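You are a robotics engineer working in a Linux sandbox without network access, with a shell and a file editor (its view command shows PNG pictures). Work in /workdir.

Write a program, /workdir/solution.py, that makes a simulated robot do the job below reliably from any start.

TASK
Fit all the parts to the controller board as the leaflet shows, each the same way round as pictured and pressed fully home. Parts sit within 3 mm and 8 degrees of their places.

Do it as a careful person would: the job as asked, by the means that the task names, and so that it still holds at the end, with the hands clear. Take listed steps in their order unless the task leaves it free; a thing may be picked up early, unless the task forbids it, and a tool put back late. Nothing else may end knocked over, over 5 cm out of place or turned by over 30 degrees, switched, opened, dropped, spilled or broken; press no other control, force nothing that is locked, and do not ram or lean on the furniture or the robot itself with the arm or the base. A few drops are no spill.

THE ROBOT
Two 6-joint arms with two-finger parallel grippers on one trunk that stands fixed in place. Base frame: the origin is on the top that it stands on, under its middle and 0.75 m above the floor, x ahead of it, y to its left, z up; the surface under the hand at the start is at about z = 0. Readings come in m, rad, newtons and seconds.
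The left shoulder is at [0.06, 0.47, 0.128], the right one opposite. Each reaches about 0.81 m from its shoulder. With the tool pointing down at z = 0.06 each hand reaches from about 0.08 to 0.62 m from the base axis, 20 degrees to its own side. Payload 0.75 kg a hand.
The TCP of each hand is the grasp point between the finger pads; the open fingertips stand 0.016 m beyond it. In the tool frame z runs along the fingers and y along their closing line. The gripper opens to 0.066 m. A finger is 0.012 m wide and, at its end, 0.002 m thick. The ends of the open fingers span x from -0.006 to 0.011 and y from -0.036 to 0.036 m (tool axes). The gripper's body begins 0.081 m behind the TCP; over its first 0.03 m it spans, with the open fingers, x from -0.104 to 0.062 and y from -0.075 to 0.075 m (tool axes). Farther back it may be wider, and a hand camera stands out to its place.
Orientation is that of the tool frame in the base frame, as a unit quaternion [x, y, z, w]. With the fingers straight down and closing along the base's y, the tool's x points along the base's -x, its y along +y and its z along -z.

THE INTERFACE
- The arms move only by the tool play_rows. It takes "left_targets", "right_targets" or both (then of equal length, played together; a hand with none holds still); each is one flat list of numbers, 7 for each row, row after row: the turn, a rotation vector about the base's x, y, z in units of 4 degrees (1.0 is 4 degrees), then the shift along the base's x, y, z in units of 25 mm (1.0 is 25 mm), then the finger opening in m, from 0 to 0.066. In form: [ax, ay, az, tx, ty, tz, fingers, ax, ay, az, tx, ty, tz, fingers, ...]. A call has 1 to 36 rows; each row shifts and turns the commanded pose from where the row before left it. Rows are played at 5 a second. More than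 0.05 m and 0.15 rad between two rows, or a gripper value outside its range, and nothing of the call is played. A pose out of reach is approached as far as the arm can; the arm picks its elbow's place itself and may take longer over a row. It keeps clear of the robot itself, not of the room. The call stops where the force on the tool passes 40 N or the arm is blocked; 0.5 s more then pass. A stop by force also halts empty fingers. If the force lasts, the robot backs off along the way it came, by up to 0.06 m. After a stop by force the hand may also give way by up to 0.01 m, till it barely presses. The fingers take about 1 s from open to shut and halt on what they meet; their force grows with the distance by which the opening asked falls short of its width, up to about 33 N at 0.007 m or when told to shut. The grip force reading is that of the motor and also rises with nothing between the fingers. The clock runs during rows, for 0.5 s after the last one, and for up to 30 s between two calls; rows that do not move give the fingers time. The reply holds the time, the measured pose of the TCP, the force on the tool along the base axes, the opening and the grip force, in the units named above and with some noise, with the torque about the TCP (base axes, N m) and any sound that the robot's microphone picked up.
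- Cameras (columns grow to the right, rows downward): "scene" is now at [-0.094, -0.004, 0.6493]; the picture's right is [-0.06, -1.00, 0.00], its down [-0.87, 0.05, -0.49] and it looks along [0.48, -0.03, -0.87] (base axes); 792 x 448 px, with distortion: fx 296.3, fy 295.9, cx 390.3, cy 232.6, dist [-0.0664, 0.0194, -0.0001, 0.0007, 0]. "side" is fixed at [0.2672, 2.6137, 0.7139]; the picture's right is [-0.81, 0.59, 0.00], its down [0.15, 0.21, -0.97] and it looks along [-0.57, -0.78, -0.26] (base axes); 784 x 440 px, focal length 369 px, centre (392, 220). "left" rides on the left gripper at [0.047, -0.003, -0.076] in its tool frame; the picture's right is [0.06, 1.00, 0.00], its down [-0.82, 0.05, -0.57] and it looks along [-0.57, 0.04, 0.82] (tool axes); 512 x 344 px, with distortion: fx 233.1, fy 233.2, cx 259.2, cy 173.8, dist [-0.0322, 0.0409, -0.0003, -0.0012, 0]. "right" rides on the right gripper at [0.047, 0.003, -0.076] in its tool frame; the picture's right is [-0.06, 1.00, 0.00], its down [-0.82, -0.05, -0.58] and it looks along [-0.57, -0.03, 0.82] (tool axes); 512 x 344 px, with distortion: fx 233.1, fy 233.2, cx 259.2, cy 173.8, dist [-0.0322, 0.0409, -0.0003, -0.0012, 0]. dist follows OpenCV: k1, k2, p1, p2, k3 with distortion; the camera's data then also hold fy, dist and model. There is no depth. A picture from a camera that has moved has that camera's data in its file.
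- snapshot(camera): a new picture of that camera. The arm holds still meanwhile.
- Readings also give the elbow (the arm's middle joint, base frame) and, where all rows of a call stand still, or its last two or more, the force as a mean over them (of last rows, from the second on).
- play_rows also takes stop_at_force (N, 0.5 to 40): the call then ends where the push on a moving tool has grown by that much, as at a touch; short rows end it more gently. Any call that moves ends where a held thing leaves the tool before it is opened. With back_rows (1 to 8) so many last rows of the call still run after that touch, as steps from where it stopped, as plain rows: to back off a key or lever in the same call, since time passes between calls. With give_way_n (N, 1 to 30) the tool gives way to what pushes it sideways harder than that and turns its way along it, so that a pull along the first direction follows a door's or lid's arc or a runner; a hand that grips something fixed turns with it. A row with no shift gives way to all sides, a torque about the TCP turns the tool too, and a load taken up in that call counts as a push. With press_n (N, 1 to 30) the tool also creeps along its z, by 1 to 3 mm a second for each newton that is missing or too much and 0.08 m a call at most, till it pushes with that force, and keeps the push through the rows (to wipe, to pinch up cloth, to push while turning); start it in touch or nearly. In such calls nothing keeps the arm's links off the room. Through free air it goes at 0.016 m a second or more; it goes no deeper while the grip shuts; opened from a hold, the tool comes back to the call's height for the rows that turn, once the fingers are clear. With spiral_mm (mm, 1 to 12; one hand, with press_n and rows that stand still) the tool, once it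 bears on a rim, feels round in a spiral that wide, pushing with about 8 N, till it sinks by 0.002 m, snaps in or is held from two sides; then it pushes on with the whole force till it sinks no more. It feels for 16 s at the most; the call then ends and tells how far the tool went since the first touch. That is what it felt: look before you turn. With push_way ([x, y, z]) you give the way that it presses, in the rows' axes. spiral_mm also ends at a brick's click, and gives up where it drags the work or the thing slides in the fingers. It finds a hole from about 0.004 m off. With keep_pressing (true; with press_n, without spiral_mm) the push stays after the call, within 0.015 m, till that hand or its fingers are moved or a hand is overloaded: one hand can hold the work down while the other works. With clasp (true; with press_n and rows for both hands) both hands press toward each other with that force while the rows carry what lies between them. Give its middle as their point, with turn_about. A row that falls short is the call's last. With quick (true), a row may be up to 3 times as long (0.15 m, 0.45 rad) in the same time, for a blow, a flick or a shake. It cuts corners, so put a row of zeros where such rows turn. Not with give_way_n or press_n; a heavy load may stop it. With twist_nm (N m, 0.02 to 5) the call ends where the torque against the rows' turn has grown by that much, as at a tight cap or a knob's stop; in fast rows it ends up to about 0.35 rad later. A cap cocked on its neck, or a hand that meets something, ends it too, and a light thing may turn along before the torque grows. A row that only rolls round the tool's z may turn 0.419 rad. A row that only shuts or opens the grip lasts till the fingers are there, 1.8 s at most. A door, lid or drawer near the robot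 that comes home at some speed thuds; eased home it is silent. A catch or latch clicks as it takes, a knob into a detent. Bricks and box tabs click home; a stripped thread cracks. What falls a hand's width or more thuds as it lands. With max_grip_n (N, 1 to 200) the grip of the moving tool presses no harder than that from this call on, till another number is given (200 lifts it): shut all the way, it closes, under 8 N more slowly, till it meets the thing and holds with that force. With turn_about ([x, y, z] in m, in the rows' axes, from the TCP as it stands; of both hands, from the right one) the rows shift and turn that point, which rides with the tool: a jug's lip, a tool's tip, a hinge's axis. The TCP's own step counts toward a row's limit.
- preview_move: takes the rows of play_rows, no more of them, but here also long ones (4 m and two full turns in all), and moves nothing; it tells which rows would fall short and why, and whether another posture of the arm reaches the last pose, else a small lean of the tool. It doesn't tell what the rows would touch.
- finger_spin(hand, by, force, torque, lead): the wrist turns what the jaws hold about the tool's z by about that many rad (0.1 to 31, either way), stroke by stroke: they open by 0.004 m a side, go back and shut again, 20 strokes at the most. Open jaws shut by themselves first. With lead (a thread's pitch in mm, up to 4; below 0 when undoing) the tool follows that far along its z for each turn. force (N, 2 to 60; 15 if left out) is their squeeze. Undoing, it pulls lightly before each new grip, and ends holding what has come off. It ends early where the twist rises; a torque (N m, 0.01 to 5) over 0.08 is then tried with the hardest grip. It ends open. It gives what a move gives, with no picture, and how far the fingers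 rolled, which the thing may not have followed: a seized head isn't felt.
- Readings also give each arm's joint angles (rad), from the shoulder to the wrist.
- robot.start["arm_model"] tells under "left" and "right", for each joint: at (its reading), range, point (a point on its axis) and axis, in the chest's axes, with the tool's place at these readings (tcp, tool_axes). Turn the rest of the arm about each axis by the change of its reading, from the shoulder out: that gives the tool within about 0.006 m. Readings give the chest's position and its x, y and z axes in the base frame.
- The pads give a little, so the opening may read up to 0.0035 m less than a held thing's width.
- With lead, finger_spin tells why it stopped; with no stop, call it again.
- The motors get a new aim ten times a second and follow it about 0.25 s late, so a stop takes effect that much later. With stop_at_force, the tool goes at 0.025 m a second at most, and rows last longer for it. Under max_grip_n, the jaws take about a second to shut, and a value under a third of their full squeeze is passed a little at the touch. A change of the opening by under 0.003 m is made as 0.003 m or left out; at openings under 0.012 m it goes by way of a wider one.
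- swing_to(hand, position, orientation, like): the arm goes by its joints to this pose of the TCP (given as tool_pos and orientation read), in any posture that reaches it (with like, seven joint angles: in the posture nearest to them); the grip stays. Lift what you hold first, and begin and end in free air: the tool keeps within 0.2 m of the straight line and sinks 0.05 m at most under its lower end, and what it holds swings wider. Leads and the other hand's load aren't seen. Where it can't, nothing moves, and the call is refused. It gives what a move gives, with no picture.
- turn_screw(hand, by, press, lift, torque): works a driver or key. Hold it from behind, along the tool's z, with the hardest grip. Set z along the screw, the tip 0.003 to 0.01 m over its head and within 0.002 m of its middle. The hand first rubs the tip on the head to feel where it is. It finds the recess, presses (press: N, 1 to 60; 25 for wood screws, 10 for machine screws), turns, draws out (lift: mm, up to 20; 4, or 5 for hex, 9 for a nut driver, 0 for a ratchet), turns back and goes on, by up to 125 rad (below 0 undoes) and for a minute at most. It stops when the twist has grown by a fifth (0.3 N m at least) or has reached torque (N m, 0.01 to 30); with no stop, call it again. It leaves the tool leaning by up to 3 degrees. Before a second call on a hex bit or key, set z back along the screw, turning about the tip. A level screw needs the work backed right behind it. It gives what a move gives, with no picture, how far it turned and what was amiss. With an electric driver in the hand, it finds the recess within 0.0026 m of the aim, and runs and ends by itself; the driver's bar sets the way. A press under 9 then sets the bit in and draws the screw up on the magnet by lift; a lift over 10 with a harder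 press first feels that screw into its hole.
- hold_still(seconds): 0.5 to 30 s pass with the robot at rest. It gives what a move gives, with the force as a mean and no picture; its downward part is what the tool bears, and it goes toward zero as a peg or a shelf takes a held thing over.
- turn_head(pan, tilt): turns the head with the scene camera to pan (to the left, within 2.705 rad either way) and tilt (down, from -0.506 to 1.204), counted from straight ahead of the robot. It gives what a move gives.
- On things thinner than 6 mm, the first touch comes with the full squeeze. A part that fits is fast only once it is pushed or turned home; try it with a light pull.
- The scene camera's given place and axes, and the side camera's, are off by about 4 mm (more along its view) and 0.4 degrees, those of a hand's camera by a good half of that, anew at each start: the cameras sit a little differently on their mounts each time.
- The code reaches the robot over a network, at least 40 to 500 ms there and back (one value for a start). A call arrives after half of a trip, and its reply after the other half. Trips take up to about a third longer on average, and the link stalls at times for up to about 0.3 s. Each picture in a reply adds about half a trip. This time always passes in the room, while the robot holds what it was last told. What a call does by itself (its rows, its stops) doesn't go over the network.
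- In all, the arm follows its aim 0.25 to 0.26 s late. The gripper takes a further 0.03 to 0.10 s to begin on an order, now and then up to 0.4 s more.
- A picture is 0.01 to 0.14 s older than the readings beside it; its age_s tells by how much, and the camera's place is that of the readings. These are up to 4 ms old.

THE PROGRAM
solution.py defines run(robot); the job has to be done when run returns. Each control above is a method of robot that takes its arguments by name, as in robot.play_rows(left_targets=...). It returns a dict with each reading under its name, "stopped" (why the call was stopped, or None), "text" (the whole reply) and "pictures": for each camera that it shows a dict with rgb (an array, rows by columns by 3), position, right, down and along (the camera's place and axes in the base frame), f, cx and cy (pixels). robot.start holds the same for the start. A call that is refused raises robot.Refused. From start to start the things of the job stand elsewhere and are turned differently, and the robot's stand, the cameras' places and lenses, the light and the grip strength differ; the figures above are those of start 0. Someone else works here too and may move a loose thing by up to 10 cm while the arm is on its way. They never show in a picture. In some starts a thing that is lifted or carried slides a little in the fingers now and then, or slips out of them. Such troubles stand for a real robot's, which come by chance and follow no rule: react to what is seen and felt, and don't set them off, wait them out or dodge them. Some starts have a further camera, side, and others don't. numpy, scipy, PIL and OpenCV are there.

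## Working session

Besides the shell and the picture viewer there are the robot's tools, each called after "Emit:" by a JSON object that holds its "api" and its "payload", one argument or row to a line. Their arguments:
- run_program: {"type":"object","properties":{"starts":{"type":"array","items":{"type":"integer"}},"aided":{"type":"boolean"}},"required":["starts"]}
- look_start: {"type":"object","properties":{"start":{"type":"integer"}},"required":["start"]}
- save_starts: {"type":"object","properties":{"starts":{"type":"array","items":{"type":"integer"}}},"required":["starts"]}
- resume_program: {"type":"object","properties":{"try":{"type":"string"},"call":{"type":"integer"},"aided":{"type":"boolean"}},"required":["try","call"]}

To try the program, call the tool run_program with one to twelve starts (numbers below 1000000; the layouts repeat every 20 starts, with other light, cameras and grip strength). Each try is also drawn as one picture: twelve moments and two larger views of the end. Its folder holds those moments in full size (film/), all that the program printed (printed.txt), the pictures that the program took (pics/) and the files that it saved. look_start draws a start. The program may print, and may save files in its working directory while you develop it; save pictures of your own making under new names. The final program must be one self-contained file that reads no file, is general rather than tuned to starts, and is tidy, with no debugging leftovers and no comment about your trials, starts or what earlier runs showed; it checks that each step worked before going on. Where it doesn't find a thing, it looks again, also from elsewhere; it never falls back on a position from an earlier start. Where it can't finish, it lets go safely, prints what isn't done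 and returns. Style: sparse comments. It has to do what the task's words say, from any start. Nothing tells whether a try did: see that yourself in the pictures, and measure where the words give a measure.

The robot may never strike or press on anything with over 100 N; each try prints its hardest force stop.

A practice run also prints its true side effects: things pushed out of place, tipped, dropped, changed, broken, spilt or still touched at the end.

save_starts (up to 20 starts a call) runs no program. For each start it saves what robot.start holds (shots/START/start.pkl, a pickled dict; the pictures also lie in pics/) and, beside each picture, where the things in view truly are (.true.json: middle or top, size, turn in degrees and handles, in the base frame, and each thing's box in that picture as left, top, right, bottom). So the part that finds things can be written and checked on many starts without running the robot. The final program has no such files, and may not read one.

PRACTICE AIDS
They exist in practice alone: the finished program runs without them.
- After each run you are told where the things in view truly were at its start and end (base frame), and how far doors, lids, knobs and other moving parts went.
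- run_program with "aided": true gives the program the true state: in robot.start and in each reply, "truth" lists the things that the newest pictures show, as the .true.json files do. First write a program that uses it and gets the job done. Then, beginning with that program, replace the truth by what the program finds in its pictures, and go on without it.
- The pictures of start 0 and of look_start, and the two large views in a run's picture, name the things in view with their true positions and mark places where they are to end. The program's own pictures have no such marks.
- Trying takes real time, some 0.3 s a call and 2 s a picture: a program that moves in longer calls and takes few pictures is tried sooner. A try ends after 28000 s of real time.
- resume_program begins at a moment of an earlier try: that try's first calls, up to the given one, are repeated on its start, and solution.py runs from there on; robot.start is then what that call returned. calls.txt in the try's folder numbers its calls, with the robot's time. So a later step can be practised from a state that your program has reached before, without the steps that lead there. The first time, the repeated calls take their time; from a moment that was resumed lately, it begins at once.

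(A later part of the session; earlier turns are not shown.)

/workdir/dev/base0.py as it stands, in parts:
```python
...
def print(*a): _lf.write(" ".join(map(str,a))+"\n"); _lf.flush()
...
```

View /tmp/c.png

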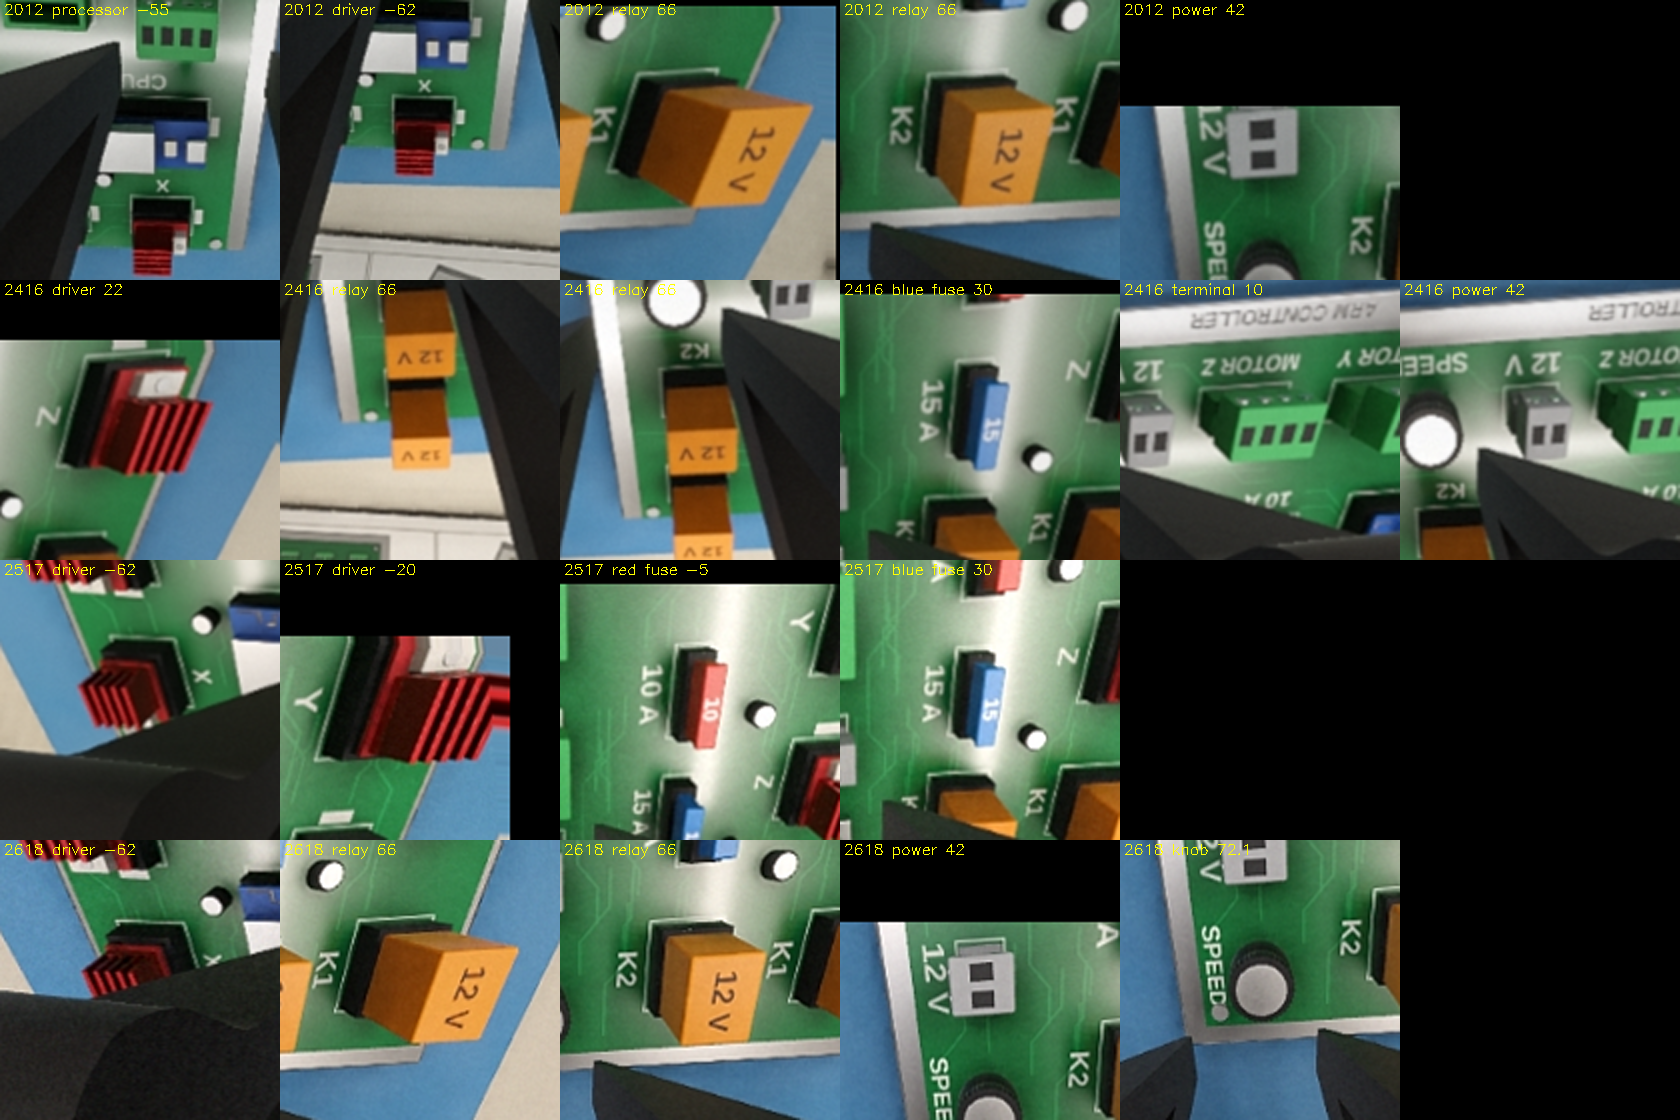

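Emit:
{"api": "run_program", "payload": {
  "starts": [4001,4103,4205,4307,4408,4509,4610,4711,4812,4915,5000,5102]
}}

```text
start 4001: the program ran to its end; ended at 1735 s after 777 calls; force stops 0; side effects: none; picture: runs/046_start4001/film.png
truly, at the start (base frame, m): processor module middle [0.407, 0.166, 0.014], turned -83.0 degrees; driver module middle [0.321, 0.124, 0.014], turned 90.0 degrees; driver module middle [0.349, -0.22, 0.014], turned -119.0 degrees; driver module middle [0.347, 0.192, 0.014], turned -102.0 degrees; plug-in relay middle [0.42, -0.065, 0.014], turned 157.0 degrees; plug-in relay middle [0.283, -0.353, 0.014], turned -1.0 degrees; blade fuse middle [0.352, 0.232, 0.002], turned 164.0 degrees; blade fuse middle [0.414, 0.226, 0.005], turned -166.0 degrees; terminal plug middle [0.422, -0.181, 0.013], turned -138.0 degrees; terminal plug middle [0.279, -0.194, 0.013], turned 62.0 degrees; power plug middle [0.393, -0.377, 0.006], turned 153.0 degrees; controller board middle [0.325, -0.07, 0.023], turned -90.0 degrees; controller kit board middle [0.325, -0.07, 0.008], turned -90.0 degrees; controller leaflet middle [0.593, -0.167, 0.133], turned -94.0 degrees; test lead middle [0.288, 0.437, 0.009]; test lead middle [0.372, 0.437, 0.009]
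truly, at the end (base frame, m): processor module middle [0.324, -0.015, 0.032], turned -90.0 degrees; blade fuse middle [0.324, -0.1, 0.034], turned -90.0 degrees; terminal plug middle [0.282, -0.08, 0.035], turned -90.0 degrees; power plug middle [0.282, -0.112, 0.035], turned -90.0 degrees; speed knob middle [0.282, -0.142, 0.037], turned -123.0 degrees; test lead middle [0.204, 0.437, 0.009]; test lead middle [0.288, 0.437, 0.009]; test lead middle [0.372, 0.437, 0.009]; test lead middle [0.456, 0.437, 0.009]; lead board middle [0.456, 0.468, 0.003], turned 0.0 degrees; controller board middle [0.325, -0.07, 0.023], turned -90.0 degrees; controller kit board middle [0.325, -0.07, 0.008], turned -90.0 degrees; shirt tub middle [0.355, -0.605, 0.04], turned 180.0 degrees; orange t-shirt middle [0.365, -0.614, 0.039], its own corners (two of the hem, then the upper outer ends) [[0.37, -0.533, 0.006], [0.388, -0.609, 0.005], [0.267, -0.63, 0.005], [0.438, -0.553, 0.007]], the middle of its top edge [0.312, -0.706, 0.006], 17% lying open; test lead middle [0.54, 0.437, 0.009]; controller leaflet middle [0.593, -0.167, 0.133], turned -94.0 degrees
processor: has shifted in the fingers
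processor at (-55, 0): fitted
driver at (-62, 43.1): fitted
driver: isn't where it was
driver: has gone
driver at (-20, 43.1): fitted
driver at (22, 43.1): fitted
relay at (66, 43.1): fitted
relay at (66, 0): fitted
red fuse at (-5, 0): fitted
blue fuse at (30, 0): fitted
terminal at (-66, -42.1): fitted
terminal at (-28, -42.1): fitted
terminal at (10, -42.1): fitted
power at (42, -42.1): fitted
knob at (72.1, -42.1): fitted

start 4103: the program ran to its end; ended at 1975 s after 831 calls; force stops 0; side effects: none; picture: runs/046_start4103/film.png
truly, at the start (base frame, m): processor module middle [0.374, 0.343, 0.008], turned 58.0 degrees; driver module middle [0.345, 0.164, 0.014], turned -113.0 degrees; driver module middle [0.314, 0.364, 0.012], turned -149.0 degrees; driver module middle [0.423, 0.352, 0.01], turned 120.0 degrees; plug-in relay middle [0.397, -0.104, 0.014], turned 39.0 degrees; plug-in relay middle [0.419, 0.102, 0.014], turned 17.0 degrees; blade fuse middle [0.304, 0.2, 0.008], turned 66.0 degrees; blade fuse middle [0.417, 0.257, 0.008], turned 56.0 degrees; terminal plug middle [0.409, -0.182, 0.013], turned -78.0 degrees; terminal plug middle [0.398, -0.296, 0.007], turned 178.0 degrees; terminal plug middle [0.314, -0.104, 0.013], turned 77.0 degrees; power plug middle [0.416, -0.248, 0.012], turned 52.0 degrees; speed knob middle [0.223, 0.137, 0.014], turned -88.0 degrees; controller board middle [0.325, 0.03, 0.023], turned -90.0 degrees; controller kit board middle [0.325, 0.03, 0.008], turned -90.0 degrees; controller leaflet middle [0.586, -0.035, 0.133], turned -88.0 degrees
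truly, at the end (base frame, m): processor module middle [0.323, 0.086, 0.033], turned -90.0 degrees; driver module middle [0.366, 0.093, 0.036], turned -90.0 degrees; driver module middle [0.366, 0.009, 0.036], turned -90.0 degrees; driver module middle [0.366, 0.051, 0.036], turned -90.0 degrees; plug-in relay middle [0.366, -0.036, 0.04], turned -90.0 degrees; plug-in relay middle [0.323, -0.036, 0.04], turned -91.0 degrees; blade fuse middle [0.323, 0.035, 0.034], turned -91.0 degrees; blade fuse middle [0.323, 0.0, 0.034], turned -91.0 degrees; terminal plug middle [0.281, 0.059, 0.035], turned -90.0 degrees; terminal plug middle [0.281, 0.021, 0.035], turned -91.0 degrees; terminal plug middle [0.281, 0.097, 0.035], turned -91.0 degrees; power plug middle [0.281, -0.011, 0.035], turned -91.0 degrees; speed knob middle [0.281, -0.041, 0.037], turned -89.0 degrees; orange t-shirt middle [0.365, -0.514, 0.039], its own corners (two of the hem, then the upper outer ends) [[0.37, -0.433, 0.006], [0.388, -0.509, 0.005], [0.267, -0.53, 0.005], [0.438, -0.453, 0.007]], the middle of its top edge [0.312, -0.606, 0.006], 17% lying open; shirt tub middle [0.355, -0.505, 0.04], turned 180.0 degrees; test lead middle [0.204, 0.537, 0.009]
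processor at (-55, 0): fitted
driver: won't go in
driver at (-62, 43.1): fitted
driver at (-20, 43.1): fitted
driver at (22, 43.1): fitted
relay at (66, 43.1): fitted
relay at (66, 0): fitted
red fuse at (-5, 0): fitted
blue fuse at (30, 0): fitted
terminal at (-66, -42.1): fitted
terminal at (-28, -42.1): fitted
terminal at (10, -42.1): fitted
power at (42, -42.1): fitted
knob at (72.1, -42.1): fitted

start 4205: the program ran to its end; ended at 3033 s after 1273 calls; force stops 0; side effects: none; picture: runs/046_start4205/film.png
truly, at the start (base frame, m): processor module middle [0.309, -0.203, 0.014], turned -10.0 degrees; driver module middle [0.419, -0.112, 0.014], turned -68.0 degrees; driver module middle [0.334, 0.059, 0.014], turned -135.0 degrees; driver module middle [0.351, 0.24, 0.012], turned 42.0 degrees; plug-in relay middle [0.303, -0.322, 0.014], turned 30.0 degrees; plug-in relay middle [0.319, -0.262, 0.014], turned 45.0 degrees; blade fuse middle [0.379, 0.249, 0.002], turned -168.0 degrees; blade fuse middle [0.298, 0.259, 0.002], turned 103.0 degrees; terminal plug middle [0.396, -0.376, 0.007], turned 142.0 degrees; terminal plug middle [0.347, -0.332, 0.013], turned 167.0 degrees; terminal plug middle [0.418, -0.236, 0.013], turned -101.0 degrees; power plug middle [0.341, -0.397, 0.006], turned 161.0 degrees; speed knob middle [0.224, -0.201, 0.014], turned -40.0 degrees; controller board middle [0.325, -0.07, 0.023], turned -90.0 degrees; controller kit board middle [0.325, -0.07, 0.008], turned -90.0 degrees; controller leaflet middle [0.617, -0.067, 0.133], turned -89.0 degrees
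truly, at the end (base frame, m): processor module middle [0.323, -0.016, 0.033], turned -90.0 degrees; driver module middle [0.366, -0.051, 0.036], turned -90.0 degrees; driver module middle [0.366, -0.009, 0.036], turned -90.0 degrees; driver module middle [0.366, -0.093, 0.036], turned -90.0 degrees; plug-in relay middle [0.323, -0.137, 0.04], turned -90.0 degrees; plug-in relay middle [0.366, -0.137, 0.04], turned -91.0 degrees; blade fuse middle [0.323, -0.066, 0.034], turned -90.0 degrees; blade fuse middle [0.323, -0.101, 0.034], turned -91.0 degrees; terminal plug middle [0.281, -0.081, 0.035], turned -90.0 degrees; terminal plug middle [0.281, -0.043, 0.035], turned -91.0 degrees; terminal plug middle [0.281, -0.005, 0.035], turned -90.0 degrees; power plug middle [0.281, -0.113, 0.035], turned -90.0 degrees; speed knob middle [0.281, -0.143, 0.037], turned -28.0 degrees; test lead middle [0.204, 0.437, 0.009]; test lead middle [0.288, 0.437, 0.009]; test lead middle [0.372, 0.437, 0.009]
processor: has shifted in the fingers
processor at (-55, 0): fitted
driver at (-62, 43.1): fitted
driver at (-20, 43.1): fitted
driver at (22, 43.1): fitted
relay at (66, 43.1): fitted
relay at (66, 0): fitted
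red fuse at (-5, 0): fitted
blue fuse at (30, 0): fitted
terminal at (-66, -42.1): fitted
terminal at (-28, -42.1): fitted
terminal at (10, -42.1): fitted
power: stopped in row 16 (right hand): the held thing left the tool; the commanded pose is now the measured one
power: has gone
power: isn't to be found
power: isn't to be found
power: isn't to be found
power: isn't to be found
power at (42, -42.1): fitted
knob at (72.1, -42.1): fitted

start 4307: the program ran to its end; ended at 1705 s after 758 calls; force stops 0; side effects: none; picture: runs/046_start4307/film.png
truly, at the start (base frame, m): processor module middle [0.295, 0.253, 0.008], turned -120.0 degrees; driver module middle [0.251, 0.243, 0.012], turned -51.0 degrees; driver module middle [0.301, -0.212, 0.014], turned 121.0 degrees; driver module middle [0.276, 0.129, 0.014], turned -170.0 degrees; plug-in relay middle [0.419, -0.353, 0.014], turned 101.0 degrees; plug-in relay middle [0.31, -0.34, 0.014], turned -70.0 degrees; blade fuse middle [0.423, 0.029, 0.008], turned 168.0 degrees; blade fuse middle [0.383, 0.136, 0.008], turned 151.0 degrees; terminal plug middle [0.419, -0.113, 0.013], turned 28.0 degrees; terminal plug middle [0.409, -0.256, 0.013], turned 70.0 degrees; terminal plug middle [0.281, -0.386, 0.007], turned -63.0 degrees; power plug middle [0.414, -0.195, 0.012], turned 75.0 degrees; speed knob middle [0.208, -0.26, 0.008], turned 160.0 degrees; controller board middle [0.325, -0.07, 0.023], turned -90.0 degrees; controller kit board middle [0.325, -0.07, 0.008], turned -90.0 degrees; controller leaflet middle [0.612, -0.095, 0.133], turned -87.0 degrees
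truly, at the end (base frame, m): processor module middle [0.324, -0.015, 0.032], turned -90.0 degrees; driver module middle [0.367, -0.092, 0.036], turned -89.0 degrees; driver module middle [0.367, -0.05, 0.036], turned -90.0 degrees; driver module middle [0.367, -0.008, 0.036], turned -90.0 degrees; plug-in relay middle [0.324, -0.136, 0.04], turned -88.0 degrees; plug-in relay middle [0.367, -0.136, 0.04], turned -89.0 degrees; blade fuse middle [0.324, -0.066, 0.034], turned -89.0 degrees; blade fuse middle [0.324, -0.101, 0.034], turned -89.0 degrees; terminal plug middle [0.282, -0.005, 0.035], turned -90.0 degrees; terminal plug middle [0.282, -0.043, 0.035], turned -89.0 degrees; terminal plug middle [0.282, -0.081, 0.035], turned -89.0 degrees; power plug middle [0.282, -0.113, 0.035], turned -89.0 degrees; speed knob middle [0.282, -0.142, 0.037], turned 162.0 degrees; test lead middle [0.204, 0.437, 0.009]; test lead middle [0.288, 0.437, 0.009]; test lead middle [0.372, 0.438, 0.009]
processor: stands the other way round
processor at (-55, 0): fitted
driver at (-62, 43.1): fitted
driver at (-20, 43.1): fitted
driver at (22, 43.1): fitted
relay at (66, 43.1): fitted
relay at (66, 0): fitted
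red fuse at (-5, 0): fitted
blue fuse at (30, 0): fitted
terminal at (-66, -42.1): fitted
terminal at (-28, -42.1): fitted
terminal at (10, -42.1): fitted
power at (42, -42.1): fitted
knob at (72.1, -42.1): fitted

start 4408: the program ran to its end; ended at 1615 s after 724 calls; force stops 0; side effects: none; picture: runs/046_start4408/film.png
truly, at the start (base frame, m): processor module middle [0.389, 0.258, 0.008], turned 170.0 degrees; driver module middle [0.337, 0.067, 0.014], turned -141.0 degrees; driver module middle [0.42, 0.038, 0.014], turned 10.0 degrees; plug-in relay middle [0.389, -0.271, 0.014], turned 136.0 degrees; plug-in relay middle [0.394, -0.353, 0.014], turned 25.0 degrees; blade fuse middle [0.313, 0.123, 0.008], turned 116.0 degrees; blade fuse middle [0.382, 0.059, 0.008], turned -70.0 degrees; terminal plug middle [0.304, -0.275, 0.013], turned 149.0 degrees; terminal plug middle [0.283, -0.392, 0.007], turned -25.0 degrees; terminal plug middle [0.311, -0.21, 0.013], turned -132.0 degrees; power plug middle [0.289, -0.334, 0.012], turned 80.0 degrees; controller board middle [0.325, -0.07, 0.023], turned -90.0 degrees; controller kit board middle [0.325, -0.07, 0.008], turned -90.0 degrees; test lead middle [0.372, 0.438, 0.009]; test lead middle [0.456, 0.438, 0.009]; test lead middle [0.288, 0.437, 0.009]
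truly, at the end (base frame, m): processor module middle [0.324, -0.015, 0.033], turned -90.0 degrees; plug-in relay middle [0.324, -0.136, 0.04], turned -90.0 degrees; terminal plug middle [0.282, -0.08, 0.035], turned -89.0 degrees; terminal plug middle [0.282, -0.004, 0.035], turned -90.0 degrees; power plug middle [0.282, -0.112, 0.035], turned -89.0 degrees; speed knob middle [0.282, -0.142, 0.037], turned 54.0 degrees; test lead middle [0.204, 0.437, 0.009]; test lead middle [0.288, 0.437, 0.009]; test lead middle [0.372, 0.438, 0.009]; test lead middle [0.456, 0.438, 0.009]; lead board middle [0.456, 0.468, 0.003], turned 0.0 degrees; controller board middle [0.325, -0.07, 0.023], turned -90.0 degrees; controller kit board middle [0.325, -0.07, 0.008], turned -90.0 degrees; shirt tub middle [0.355, -0.605, 0.04], turned -180.0 degrees; orange t-shirt middle [0.365, -0.614, 0.039], its own corners (two of the hem, then the upper outer ends) [[0.37, -0.533, 0.006], [0.388, -0.609, 0.005], [0.267, -0.63, 0.005], [0.438, -0.553, 0.007]], the middle of its top edge [0.313, -0.706, 0.006], 17% lying open; pancake stepper middle [0.29, 0.236, -0.191], turned -90.0 degrees
truly, parts that move: brown mailer left inner wall turns from 90 (shut) to 0 (open) degrees: 0 at the start, 0 to 0 on the way, 0 at the end
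processor at (-55, 0): fitted
driver at (-62, 43.1): fitted
driver at (-20, 43.1): fitted
driver at (22, 43.1): fitted
relay at (66, 43.1): fitted
relay at (66, 0): fitted
red fuse at (-5, 0): fitted
blue fuse at (30, 0): fitted
terminal at (-66, -42.1): fitted
terminal at (-28, -42.1): fitted
terminal at (10, -42.1): fitted
power at (42, -42.1): fitted
knob at (72.1, -42.1): fitted

start 4509: the program ran to its end; ended at 1864 s after 755 calls; force stops 0; side effects: none; picture: runs/046_start4509/film.png
truly, at the start (base frame, m): processor module middle [0.325, 0.295, 0.016], turned -64.0 degrees; driver module middle [0.327, 0.229, 0.014], turned 94.0 degrees; driver module middle [0.347, 0.357, 0.012], turned -83.0 degrees; driver module middle [0.371, 0.157, 0.014], turned 162.0 degrees; plug-in relay middle [0.419, -0.119, 0.014], turned -70.0 degrees; plug-in relay middle [0.317, -0.25, 0.014], turned -150.0 degrees; blade fuse middle [0.282, 0.237, 0.008], turned -11.0 degrees; blade fuse middle [0.42, 0.365, 0.002], turned -36.0 degrees; terminal plug middle [0.311, -0.305, 0.007], turned -129.0 degrees; terminal plug middle [0.409, -0.296, 0.007], turned -88.0 degrees; terminal plug middle [0.423, 0.15, 0.013], turned 54.0 degrees; power plug middle [0.353, -0.093, 0.012], turned -19.0 degrees; speed knob middle [0.236, -0.125, 0.014], turned -83.0 degrees; controller board middle [0.325, 0.03, 0.023], turned -90.0 degrees; controller kit board middle [0.325, 0.03, 0.008], turned -90.0 degrees; controller leaflet middle [0.599, 0.102, 0.133], turned -86.0 degrees
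truly, at the end (base frame, m): processor module middle [0.323, 0.086, 0.033], turned -91.0 degrees; driver module middle [0.366, 0.051, 0.036], turned -91.0 degrees; driver module middle [0.365, 0.009, 0.036], turned -91.0 degrees; driver module middle [0.366, 0.093, 0.036], turned -91.0 degrees; plug-in relay middle [0.365, -0.035, 0.04], turned -91.0 degrees; plug-in relay middle [0.322, -0.035, 0.04], turned -91.0 degrees; blade fuse middle [0.323, 0.036, 0.034], turned -91.0 degrees; blade fuse middle [0.322, 0.001, 0.034], turned -91.0 degrees; terminal plug middle [0.281, 0.06, 0.035], turned -91.0 degrees; terminal plug middle [0.28, 0.022, 0.035], turned -90.0 degrees; terminal plug middle [0.281, 0.098, 0.035], turned -91.0 degrees; power plug middle [0.28, -0.011, 0.035], turned -91.0 degrees; speed knob middle [0.28, -0.04, 0.037], turned -83.0 degrees; test lead middle [0.204, 0.537, 0.009]; orange t-shirt middle [0.365, -0.514, 0.039], its own corners (two of the hem, then the upper outer ends) [[0.37, -0.433, 0.006], [0.388, -0.509, 0.005], [0.267, -0.53, 0.005], [0.438, -0.453, 0.007]], the middle of its top edge [0.313, -0.606, 0.006], 17% lying open; shirt tub middle [0.355, -0.505, 0.04], turned -180.0 degrees
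processor at (-55, 0): fitted
driver at (-62, 43.1): fitted
driver at (-20, 43.1): fitted
driver at (22, 43.1): fitted
relay at (66, 43.1): fitted
relay at (66, 0): fitted
red fuse at (-5, 0): fitted
blue fuse at (30, 0): fitted
terminal at (-66, -42.1): fitted
terminal at (-28, -42.1): fitted
terminal at (10, -42.1): fitted
power at (42, -42.1): fitted
knob at (72.1, -42.1): fitted

start 4610: the program ran to its end; ended at 1522 s after 695 calls; force stops 0; side effects: none; picture: runs/046_start4610/film.png
truly, at the start (base frame, m): processor module middle [0.314, 0.063, 0.014], turned -5.0 degrees; driver module middle [0.386, 0.25, 0.01], turned 138.0 degrees; driver module middle [0.279, 0.1, 0.022], turned -90.0 degrees; driver module middle [0.332, 0.251, 0.012], turned 117.0 degrees; plug-in relay middle [0.271, -0.331, 0.014], turned -7.0 degrees; plug-in relay middle [0.344, -0.27, 0.014], turned -175.0 degrees; blade fuse middle [0.356, 0.051, 0.008], turned 103.0 degrees; blade fuse middle [0.375, 0.15, 0.008], turned -99.0 degrees; terminal plug middle [0.354, -0.339, 0.013], turned -13.0 degrees; terminal plug middle [0.385, -0.208, 0.013], turned 4.0 degrees; terminal plug middle [0.299, -0.284, 0.013], turned 36.0 degrees; power plug middle [0.403, -0.384, 0.006], turned -95.0 degrees; speed knob middle [0.222, -0.175, 0.014], turned -70.0 degrees; controller board middle [0.325, -0.07, 0.023], turned -90.0 degrees; controller kit board middle [0.325, -0.07, 0.008], turned -90.0 degrees; controller leaflet middle [0.59, -0.088, 0.133], turned -88.0 degrees
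truly, at the end (base frame, m): processor module middle [0.324, -0.015, 0.033], turned -90.0 degrees; driver module middle [0.366, -0.051, 0.036], turned -90.0 degrees; driver module middle [0.367, -0.008, 0.036], turned -90.0 degrees; driver module middle [0.366, -0.093, 0.036], turned -90.0 degrees; plug-in relay middle [0.323, -0.137, 0.04], turned -89.0 degrees; plug-in relay middle [0.367, -0.137, 0.04], turned -90.0 degrees; blade fuse middle [0.323, -0.066, 0.034], turned -89.0 degrees; blade fuse middle [0.323, -0.101, 0.034], turned -88.0 degrees; terminal plug middle [0.281, -0.081, 0.035], turned -89.0 degrees; terminal plug middle [0.281, -0.005, 0.035], turned -89.0 degrees; terminal plug middle [0.281, -0.043, 0.035], turned -90.0 degrees; power plug middle [0.281, -0.113, 0.035], turned -90.0 degrees; speed knob middle [0.282, -0.143, 0.037], turned -71.0 degrees; test lead middle [0.204, 0.437, 0.009]; test lead middle [0.288, 0.437, 0.009]; test lead middle [0.372, 0.437, 0.009]
processor at (-55, 0): fitted
driver at (-62, 43.1): fitted
driver at (-20, 43.1): fitted
driver at (22, 43.1): fitted
relay at (66, 43.1): fitted
relay at (66, 0): fitted
red fuse at (-5, 0): fitted
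blue fuse at (30, 0): fitted
terminal at (-66, -42.1): fitted
terminal at (-28, -42.1): fitted
terminal at (10, -42.1): fitted
power at (42, -42.1): fitted
knob at (72.1, -42.1): fitted

start 4711: the program ran to its end; ended at 2416 s after 915 calls; force stops 1, the hardest at 40 N; side effects: none; picture: runs/046_start4711/film.png
truly, at the start (base frame, m): processor module middle [0.424, 0.116, 0.014], turned 8.0 degrees; driver module middle [0.366, 0.311, 0.012], turned 132.0 degrees; driver module middle [0.424, 0.02, 0.014], turned -78.0 degrees; driver module middle [0.282, 0.289, 0.012], turned -86.0 degrees; plug-in relay middle [0.421, -0.232, 0.014], turned -118.0 degrees; plug-in relay middle [0.298, -0.151, 0.014], turned -91.0 degrees; blade fuse middle [0.329, 0.243, 0.008], turned 91.0 degrees; blade fuse middle [0.421, 0.182, 0.008], turned 105.0 degrees; terminal plug middle [0.363, -0.308, 0.013], turned 155.0 degrees; terminal plug middle [0.28, -0.284, 0.013], turned -88.0 degrees; terminal plug middle [0.312, -0.212, 0.013], turned -73.0 degrees; power plug middle [0.356, -0.196, 0.012], turned -71.0 degrees; speed knob middle [0.227, -0.059, 0.014], turned 140.0 degrees; controller board middle [0.325, -0.02, 0.023], turned -90.0 degrees; controller kit board middle [0.325, -0.02, 0.008], turned -90.0 degrees; controller leaflet middle [0.608, -0.002, 0.133], turned -86.0 degrees
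truly, at the end (base frame, m): processor module middle [0.324, 0.035, 0.033], turned -90.0 degrees; driver module middle [0.367, -0.043, 0.036], turned -90.0 degrees; driver module middle [0.367, 0.042, 0.036], turned -91.0 degrees; driver module middle [0.367, 0.0, 0.036], turned -90.0 degrees; plug-in relay middle [0.324, -0.087, 0.04], turned -90.0 degrees; plug-in relay middle [0.367, -0.087, 0.04], turned -90.0 degrees; blade fuse middle [0.28, -0.189, 0.016], turned 90.0 degrees; blade fuse middle [0.324, -0.051, 0.034], turned -89.0 degrees; terminal plug middle [0.282, -0.031, 0.035], turned -90.0 degrees; terminal plug middle [0.282, 0.007, 0.035], turned -90.0 degrees; terminal plug middle [0.282, 0.046, 0.035], turned -90.0 degrees; power plug middle [0.282, -0.063, 0.035], turned -90.0 degrees; speed knob middle [0.282, -0.092, 0.037], turned 143.0 degrees; test lead middle [0.204, 0.487, 0.009]; test lead middle [0.288, 0.487, 0.009]; test lead middle [0.372, 0.488, 0.009]
processor at (-55, 0): fitted
driver at (-62, 43.1): fitted
driver at (-20, 43.1): fitted
driver at (22, 43.1): fitted
relay at (66, 43.1): fitted
relay at (66, 0): fitted
red fuse: isn't where it was
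red fuse: has gone
red fuse: was missed by the fingers
red fuse: was missed by the fingers
red fuse: was missed by the fingers
red fuse: has gone
red fuse: was missed by the fingers
red fuse: was missed by the fingers
red fuse: isn't where it was
red fuse: was missed by the fingers
red fuse: has gone
red fuse: was missed by the fingers
red fuse: was missed by the fingers
red fuse: was missed by the fingers
red fuse at (-5, 0): NOT fitted (was missed by the fingers)
blue fuse at (30, 0): fitted
terminal at (-66, -42.1): fitted
terminal at (-28, -42.1): fitted
terminal at (10, -42.1): fitted
power at (42, -42.1): fitted
knob at (72.1, -42.1): fitted

start 4812: the program ran to its end; ended at 1653 s after 752 calls; force stops 0; side effects: none; picture: runs/046_start4812/film.png
truly, at the start (base frame, m): processor module middle [0.387, 0.2, 0.018], turned -90.0 degrees; driver module middle [0.315, 0.389, 0.012], turned 179.0 degrees; driver module middle [0.37, 0.305, 0.014], turned -133.0 degrees; driver module middle [0.354, 0.222, 0.014], turned 81.0 degrees; plug-in relay middle [0.424, 0.022, 0.014], turned -111.0 degrees; plug-in relay middle [0.27, -0.239, 0.014], turned 124.0 degrees; blade fuse middle [0.401, 0.362, 0.002], turned 88.0 degrees; blade fuse middle [0.42, 0.157, 0.008], turned 148.0 degrees; terminal plug middle [0.283, 0.16, 0.013], turned -30.0 degrees; terminal plug middle [0.326, -0.251, 0.013], turned 163.0 degrees; terminal plug middle [0.322, -0.295, 0.007], turned -120.0 degrees; power plug middle [0.269, -0.183, 0.012], turned -100.0 degrees; controller board middle [0.325, 0.03, 0.023], turned -90.0 degrees; controller kit board middle [0.325, 0.03, 0.008], turned -90.0 degrees; controller leaflet middle [0.577, 0.105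, 0.133], turned -95.0 degrees; test lead middle [0.372, 0.538, 0.009]
truly, at the end (base frame, m): driver module middle [0.367, 0.008, 0.036], turned -90.0 degrees; driver module middle [0.367, 0.092, 0.036], turned -90.0 degrees; plug-in relay middle [0.367, -0.036, 0.04], turned -89.0 degrees; plug-in relay middle [0.324, -0.036, 0.04], turned -89.0 degrees; blade fuse middle [0.324, 0.0, 0.034], turned -89.0 degrees; terminal plug middle [0.282, 0.096, 0.035], turned -90.0 degrees; terminal plug middle [0.282, 0.058, 0.035], turned -90.0 degrees; terminal plug middle [0.282, 0.02, 0.035], turned -90.0 degrees; power plug middle [0.282, -0.012, 0.035], turned -90.0 degrees; speed knob middle [0.282, -0.042, 0.037], turned -136.0 degrees; test lead middle [0.204, 0.537, 0.009]; orange t-shirt middle [0.365, -0.514, 0.039], its own corners (two of the hem, then the upper outer ends) [[0.37, -0.433, 0.006], [0.388, -0.509, 0.005], [0.267, -0.53, 0.005], [0.438, -0.453, 0.007]], the middle of its top edge [0.313, -0.606, 0.006], 17% lying open; shirt tub middle [0.355, -0.505, 0.04], turned -180.0 degrees; test lead middle [0.288, 0.537, 0.009]; test lead middle [0.372, 0.538, 0.009]; test lead middle [0.456, 0.538, 0.009]
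processor at (-55, 0): fitted
driver at (-62, 43.1): fitted
driver at (-20, 43.1): fitted
driver at (22, 43.1): fitted
relay at (66, 43.1): fitted
relay at (66, 0): fitted
red fuse at (-5, 0): fitted
blue fuse at (30, 0): fitted
terminal at (-66, -42.1): fitted
terminal at (-28, -42.1): fitted
terminal at (10, -42.1): fitted
power at (42, -42.1): fitted
knob at (72.1, -42.1): fitted

start 4915: the program ran to its end; ended at 2008 s after 848 calls; force stops 0; side effects: none; picture: runs/046_start4915/film.png
truly, at the start (base frame, m): processor module middle [0.331, 0.202, 0.014], turned 2.0 degrees; driver module middle [0.277, 0.11, 0.023], turned 92.0 degrees; driver module middle [0.404, 0.157, 0.014], turned -37.0 degrees; driver module middle [0.379, 0.251, 0.008], turned -154.0 degrees; plug-in relay middle [0.323, -0.394, 0.008], turned 32.0 degrees; plug-in relay middle [0.338, -0.203, 0.014], turned -96.0 degrees; blade fuse middle [0.382, 0.056, 0.008], turned 163.0 degrees; blade fuse middle [0.3, 0.051, 0.008], turned 147.0 degrees; terminal plug middle [0.409, -0.239, 0.013], turned 177.0 degrees; terminal plug middle [0.273, -0.4, 0.007], turned 65.0 degrees; terminal plug middle [0.417, -0.314, 0.013], turned 14.0 degrees; power plug middle [0.37, -0.368, 0.006], turned -167.0 degrees; speed knob middle [0.2, -0.058, 0.008], turned 95.0 degrees; controller board middle [0.325, -0.07, 0.023], turned -90.0 degrees; controller kit board middle [0.325, -0.07, 0.008], turned -90.0 degrees; controller leaflet middle [0.595, 0.048, 0.133], turned -90.0 degrees
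truly, at the end (base frame, m): processor module middle [0.323, -0.013, 0.033], turned -90.0 degrees; driver module middle [0.366, -0.006, 0.036], turned -90.0 degrees; driver module middle [0.366, -0.049, 0.036], turned -90.0 degrees; driver module middle [0.366, -0.09, 0.036], turned -90.0 degrees; plug-in relay middle [0.323, -0.135, 0.04], turned -90.0 degrees; plug-in relay middle [0.366, -0.135, 0.04], turned -90.0 degrees; blade fuse middle [0.323, -0.064, 0.034], turned -91.0 degrees; blade fuse middle [0.323, -0.099, 0.034], turned -90.0 degrees; terminal plug middle [0.281, -0.003, 0.035], turned -90.0 degrees; terminal plug middle [0.281, -0.079, 0.035], turned -90.0 degrees; terminal plug middle [0.281, -0.041, 0.035], turned -90.0 degrees; power plug middle [0.281, -0.111, 0.035], turned -90.0 degrees; speed knob middle [0.281, -0.14, 0.037], turned -164.0 degrees; test lead middle [0.204, 0.437, 0.009]; test lead middle [0.288, 0.437, 0.009]; test lead middle [0.372, 0.437, 0.009]
processor at (-55, 0): fitted
driver at (-62, 43.1): fitted
driver at (-20, 43.1): fitted
driver at (22, 43.1): fitted
relay at (66, 43.1): fitted
relay at (66, 0): fitted
red fuse at (-5, 0): fitted
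blue fuse at (30, 0): fitted
terminal at (-66, -42.1): fitted
terminal at (-28, -42.1): fitted
terminal at (10, -42.1): fitted
power at (42, -42.1): fitted
knob at (72.1, -42.1): fitted

start 5000: the program ran to its end; ended at 3013 s after 1227 calls; force stops 0; side effects: none; picture: runs/046_start5000/film.png
truly, at the start (base frame, m): processor module middle [0.275, 0.251, 0.008], turned 58.0 degrees; driver module middle [0.391, -0.205, 0.014], turned -174.0 degrees; driver module middle [0.364, 0.235, 0.012], turned 78.0 degrees; driver module middle [0.45, 0.158, 0.012], turned 78.0 degrees; plug-in relay middle [0.331, -0.193, 0.014], turned -53.0 degrees; plug-in relay middle [0.399, -0.328, 0.014], turned -55.0 degrees; blade fuse middle [0.312, 0.172, 0.008], turned -61.0 degrees; blade fuse middle [0.316, 0.076, 0.008], turned -145.0 degrees; terminal plug middle [0.343, -0.39, 0.007], turned -67.0 degrees; terminal plug middle [0.398, -0.374, 0.007], turned -156.0 degrees; terminal plug middle [0.316, -0.268, 0.013], turned -36.0 degrees; power plug middle [0.391, -0.268, 0.012], turned -21.0 degrees; controller board middle [0.325, -0.07, 0.023], turned -90.0 degrees; controller kit board middle [0.325, -0.07, 0.008], turned -90.0 degrees; controller leaflet middle [0.579, -0.153, 0.133], turned -99.0 degrees; test lead middle [0.372, 0.437, 0.009]
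truly, at the end (base frame, m): terminal plug middle [0.281, -0.081, 0.035], turned -90.0 degrees; power plug middle [0.173, -0.168, 0.011], turned -121.0 degrees; speed knob middle [0.282, -0.143, 0.037], turned 59.0 degrees; test lead middle [0.204, 0.437, 0.009]; test lead middle [0.288, 0.437, 0.009]; test lead middle [0.372, 0.437, 0.009]; test lead middle [0.456, 0.437, 0.009]; lead board middle [0.456, 0.468, 0.003], turned 0.0 degrees; controller board middle [0.324, -0.071, 0.023], turned -90.0 degrees; controller kit board middle [0.325, -0.07, 0.008], turned -90.0 degrees; shirt tub middle [0.355, -0.605, 0.04], turned 180.0 degrees; orange t-shirt middle [0.365, -0.614, 0.039], its own corners (two of the hem, then the upper outer ends) [[0.37, -0.533, 0.006], [0.388, -0.609, 0.005], [0.267, -0.63, 0.005], [0.438, -0.553, 0.007]], the middle of its top edge [0.312, -0.706, 0.006], 17% lying open; test lead middle [0.54, 0.437, 0.009]; controller leaflet middle [0.579, -0.153, 0.133], turned -99.0 degrees
processor at (-55, 0): fitted
driver at (-62, 43.1): fitted
driver at (-20, 43.1): fitted
driver at (22, 43.1): fitted
relay at (66, 43.1): fitted
relay at (66, 0): fitted
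red fuse at (-5, 0): fitted
blue fuse at (30, 0): fitted
terminal at (-66, -42.1): fitted
terminal: the fingers can't get at it
terminal at (-28, -42.1): fitted
terminal at (10, -42.1): fitted
power: has shifted in the fingers
power: has shifted in the fingers
power: has shifted in the fingers
power: has gone
power: can't be grasped
power: has gone
power: can't be grasped
power: has gone
power: can't be grasped
power: can't be grasped
power: can't be grasped
power: can't be grasped
power: can't be grasped
power: has gone
power at (42, -42.1): NOT fitted (has gone)
knob at (72.1, -42.1): fitted

start 5102: the program ran to its end; ended at 2039 s after 764 calls; force stops 0; side effects: none; picture: runs/046_start5102/film.png
truly, at the start (base frame, m): processor module middle [0.346, 0.26, 0.008], turned 118.0 degrees; driver module middle [0.426, 0.07, 0.014], turned 163.0 degrees; driver module middle [0.276, 0.255, 0.008], turned 42.0 degrees; driver module middle [0.453, -0.049, 0.012], turned 96.0 degrees; plug-in relay middle [0.335, 0.068, 0.014], turned 24.0 degrees; plug-in relay middle [0.279, -0.212, 0.014], turned 103.0 degrees; blade fuse middle [0.31, 0.238, 0.002], turned -52.0 degrees; blade fuse middle [0.405, 0.206, 0.008], turned 108.0 degrees; terminal plug middle [0.302, -0.331, 0.013], turned 1.0 degrees; terminal plug middle [0.423, -0.239, 0.013], turned 104.0 degrees; terminal plug middle [0.364, -0.242, 0.013], turned 9.0 degrees; power plug middle [0.39, -0.201, 0.012], turned 163.0 degrees; speed knob middle [0.244, -0.248, 0.014], turned 104.0 degrees; controller board middle [0.325, -0.07, 0.023], turned -90.0 degrees; controller kit board middle [0.325, -0.07, 0.008], turned -90.0 degrees; controller leaflet middle [0.556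, -0.064, 0.133], turned -91.0 degrees
truly, at the end (base frame, m): processor module middle [0.323, -0.015, 0.033], turned -90.0 degrees; driver module middle [0.366, -0.05, 0.036], turned -90.0 degrees; driver module middle [0.367, -0.093, 0.036], turned -90.0 degrees; driver module middle [0.366, -0.009, 0.036], turned -90.0 degrees; plug-in relay middle [0.324, -0.137, 0.04], turned -90.0 degrees; plug-in relay middle [0.367, -0.137, 0.04], turned -90.0 degrees; blade fuse middle [0.324, -0.066, 0.034], turned -90.0 degrees; blade fuse middle [0.324, -0.101, 0.034], turned -90.0 degrees; terminal plug middle [0.282, -0.081, 0.035], turned -90.0 degrees; terminal plug middle [0.282, -0.043, 0.035], turned -90.0 degrees; terminal plug middle [0.281, -0.005, 0.035], turned -90.0 degrees; power plug middle [0.282, -0.113, 0.035], turned -90.0 degrees; speed knob middle [0.282, -0.142, 0.037], turned 105.0 degrees; test lead middle [0.204, 0.437, 0.009]; test lead middle [0.288, 0.437, 0.009]; test lead middle [0.372, 0.438, 0.009]
processor at (-55, 0): fitted
driver at (-62, 43.1): fitted
driver at (-20, 43.1): fitted
driver at (22, 43.1): fitted
relay at (66, 43.1): fitted
relay at (66, 0): fitted
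red fuse at (-5, 0): fitted
blue fuse at (30, 0): fitted
terminal at (-66, -42.1): fitted
terminal at (-28, -42.1): fitted
terminal at (10, -42.1): fitted
power at (42, -42.1): fitted
knob at (72.1, -42.1): fitted
```

```bash
cd /workdir; cat > dev/sheet.py <<'E'
import sys,glob,cv2,numpy as np
d,a,b,step,out=sys.argv[1],int(sys.argv[2]),int(sys.argv[3]),int(sys.argv[4]),sys.argv[5]
n=lambda f:int(f.split('/')[-1].split('_')[0])
fs=[f for f in sorted(glob.glob(f'runs/{d}/pics/*.png'),key=n) if a<=n(f)<=b][::step][:30]
ims=[]
for f in fs:
    im=cv2.imread(f)[20:260,96:416].copy(); cv2.putText(im,f.split('/')[-1][:-4],(3,14),0,.5,(0,255,255),1); ims.append(im)
ims+=[np.zeros_like(ims[0])]*(-len(ims)%6)
cv2.imwrite(out,np.vstack([np.hstack(ims[k:k+6]) for k in range(0,len(ims),6)]))
E
python3 - <<'E'
import glob,cv2,numpy as np
for d in ('046_start4711','046_start5000'):
    n=lambda f:int(f.split('/')[-1].split('_')[0])
    fs=sorted(glob.glob(f'runs/{d}/pics/*.png'),key=n)
    print(d,len(fs),[f.split('/')[-1][:-4].replace('_left','L').replace('_right','R') for f in fs][60:])
E
python3 dev/sheet.py 046_start4711 430 720 2 /tmp/s1.png; python3 dev/sheet.py 046_start5000 740 1000 2 /tmp/s2.png
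```

```text
046_start4711 230 ['188L', '190L', '198L', '201L', '210L', '212L', '219L', '224L', '227L', '234L', '239L', '241L', '249L', '252L', '262L', '264L', '271L', '276L', '279L', '288L', '293L', '298R', '308R', '311R', '321R', '323R', '330R', '338R', '340R', '342R', '351R', '354R', '363R', '366R', '374R', '379R', '381R', '391R', '396R', '398R', '406R', '409R', '421R', '424L', '431L', '437L', '440R', '444R', '446R', '448R', '451L', '456L', '467L', '472L', '476R', '483R', '489R', '491R', '493R', '503R', '505R', '507R', '514R', '516R', '518R', '526R', '529R', '531R', '537R', '539R', '541R', '544R', '548R', '555R', '557R', '559R', '566R', '569R', '571R', '575R', '577R', '579R', '586R', '588R', '591R', '597R', '600R', '602R', '608R', '610R', '612R', '619R', '621R', '623R', '629R', '631R', '633R', '639R', '641R', '645R', '647R', '653R', '655R', '657R', '659R', '663R', '670R', '672R', '675R', '682R', '684R', '686R', '694L', '700L', '708L', '711R', '717R', '722R', '724R', '726R', '735R', '738R', '753R', '756R', '762R', '767R', '769R', '777R', '783R', '786L', '789R', '792L', '800L', '803L', '811L', '814R', '820R', '828R', '830R', '832R', '834R', '842R', '845R', '853R', '855R', '861R', '866R', '870R', '872R', '874R', '882R', '885R', '899R', '908R', '911R', '917R', '922R', '924R', '930R', '935R', '937R', '939R', '941R', '949R', '952R', '961R', '963R', '971R', '974R', '982R']
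046_start5000 368 ['200L', '205L', '208L', '215L', '220L', '224R', '235R', '239R', '247R', '251R', '258R', '263R', '266R', '268R', '276R', '281R', '283R', '295R', '298R', '306R', '310L', '320L', '325L', '329L', '335L', '341L', '344R', '355R', '358R', '366R', '368R', '380R', '385R', '388R', '396R', '401R', '403R', '415R', '418R', '428R', '430R', '439R', '444R', '447L', '454L', '459L', '463R', '473R', '476R', '484R', '488L', '498L', '505L', '508R', '516R', '521R', '523R', '525R', '536R', '539R', '549R', '552L', '559L', '564L', '567R', '576R', '581R', '583R', '585R', '593R', '596R', '606R', '608R', '618R', '623R', '627L', '636L', '643L', '646R', '649L', '652R', '660R', '664R', '673R', '675R', '684R', '693R', '698R', '702R', '708R', '713R', '716R', '718R', '720R', '729R', '732R', '746R', '748R', '750R', '752R', '761R', '768R', '770R', '773R', '775R', '784R', '787R', '796R', '798R', '805R', '810R', '813R', '819R', '824R', '826R', '828R', '830R', '840R', '842R', '844R', '849R', '851R', '853R', '855R', '863R', '865R', '867R', '873R', '875R', '877R', '879R', '887R', '889R', '891R', '898R', '901R', '903R', '905R', '907R', '910R', '912R', '915R', '917R', '919R', '924R', '926R', '928R', '930R', '932R', '934R', '936R', '938R', '940R', '942R', '944R', '946R', '948R', '950R', '953L', '955L', '958L', '960L', '962L', '964L', '966L', '968L', '970L', '972L', '974L', '977R', '979R', '981R', '983R', '985R', '987R', '989R', '991R', '993R', '995R', '998R', '1000R', '1002R', '1004R', '1006R', '1009R', '1011R', '1013R', '1015R', '1017R', '1019R', '1021R', '1023R', '1025R', '1028R', '1032R', '1035R', '1037R', '1039R', '1041R', '1043R', '1045R', '1047R', '1049R', '1051R', '1053R', '1055R', '1057R', '1059R', '1061R', '1064L', '1066L', '1068L', '1070L', '1072L', '1074L', '1076L', '1078L', '1080L',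 '1082L', '1084L', '1086L', '1090R', '1092R', '1094R', '1096R', '1098R', '1100R', '1103R', '1105R', '1107R', '1109R', '1112L', '1115R', '1117R', '1119R', '1122R', '1125R', '1127R', '1129R', '1131R', '1133R', '1135R', '1137R', '1139R', '1141R', '1143R', '1145R', '1150R', '1152R', '1154R', '1156R', '1158R', '1160R', '1162R', '1164R', '1166R', '1168R', '1170R', '1172R', '1175R', '1177R', '1179R', '1182L', '1184L', '1186L', '1188L', '1190L', '1192L', '1194L', '1196L', '1198L', '1200L', '1202L', '1204L', '1207R', '1209R', '1211R', '1213R', '1215R', '1217R', '1220R', '1222R', '1225R', '1228R', '1230R', '1232R', '1235R', '1237R', '1239R', '1242R', '1244R', '1246R', '1249R', '1251R', '1253R', '1255R', '1257R', '1259R', '1261R', '1263R', '1266R', '1268R', '1270R', '1272R', '1275R', '1283R', '1286R', '1295R']
```

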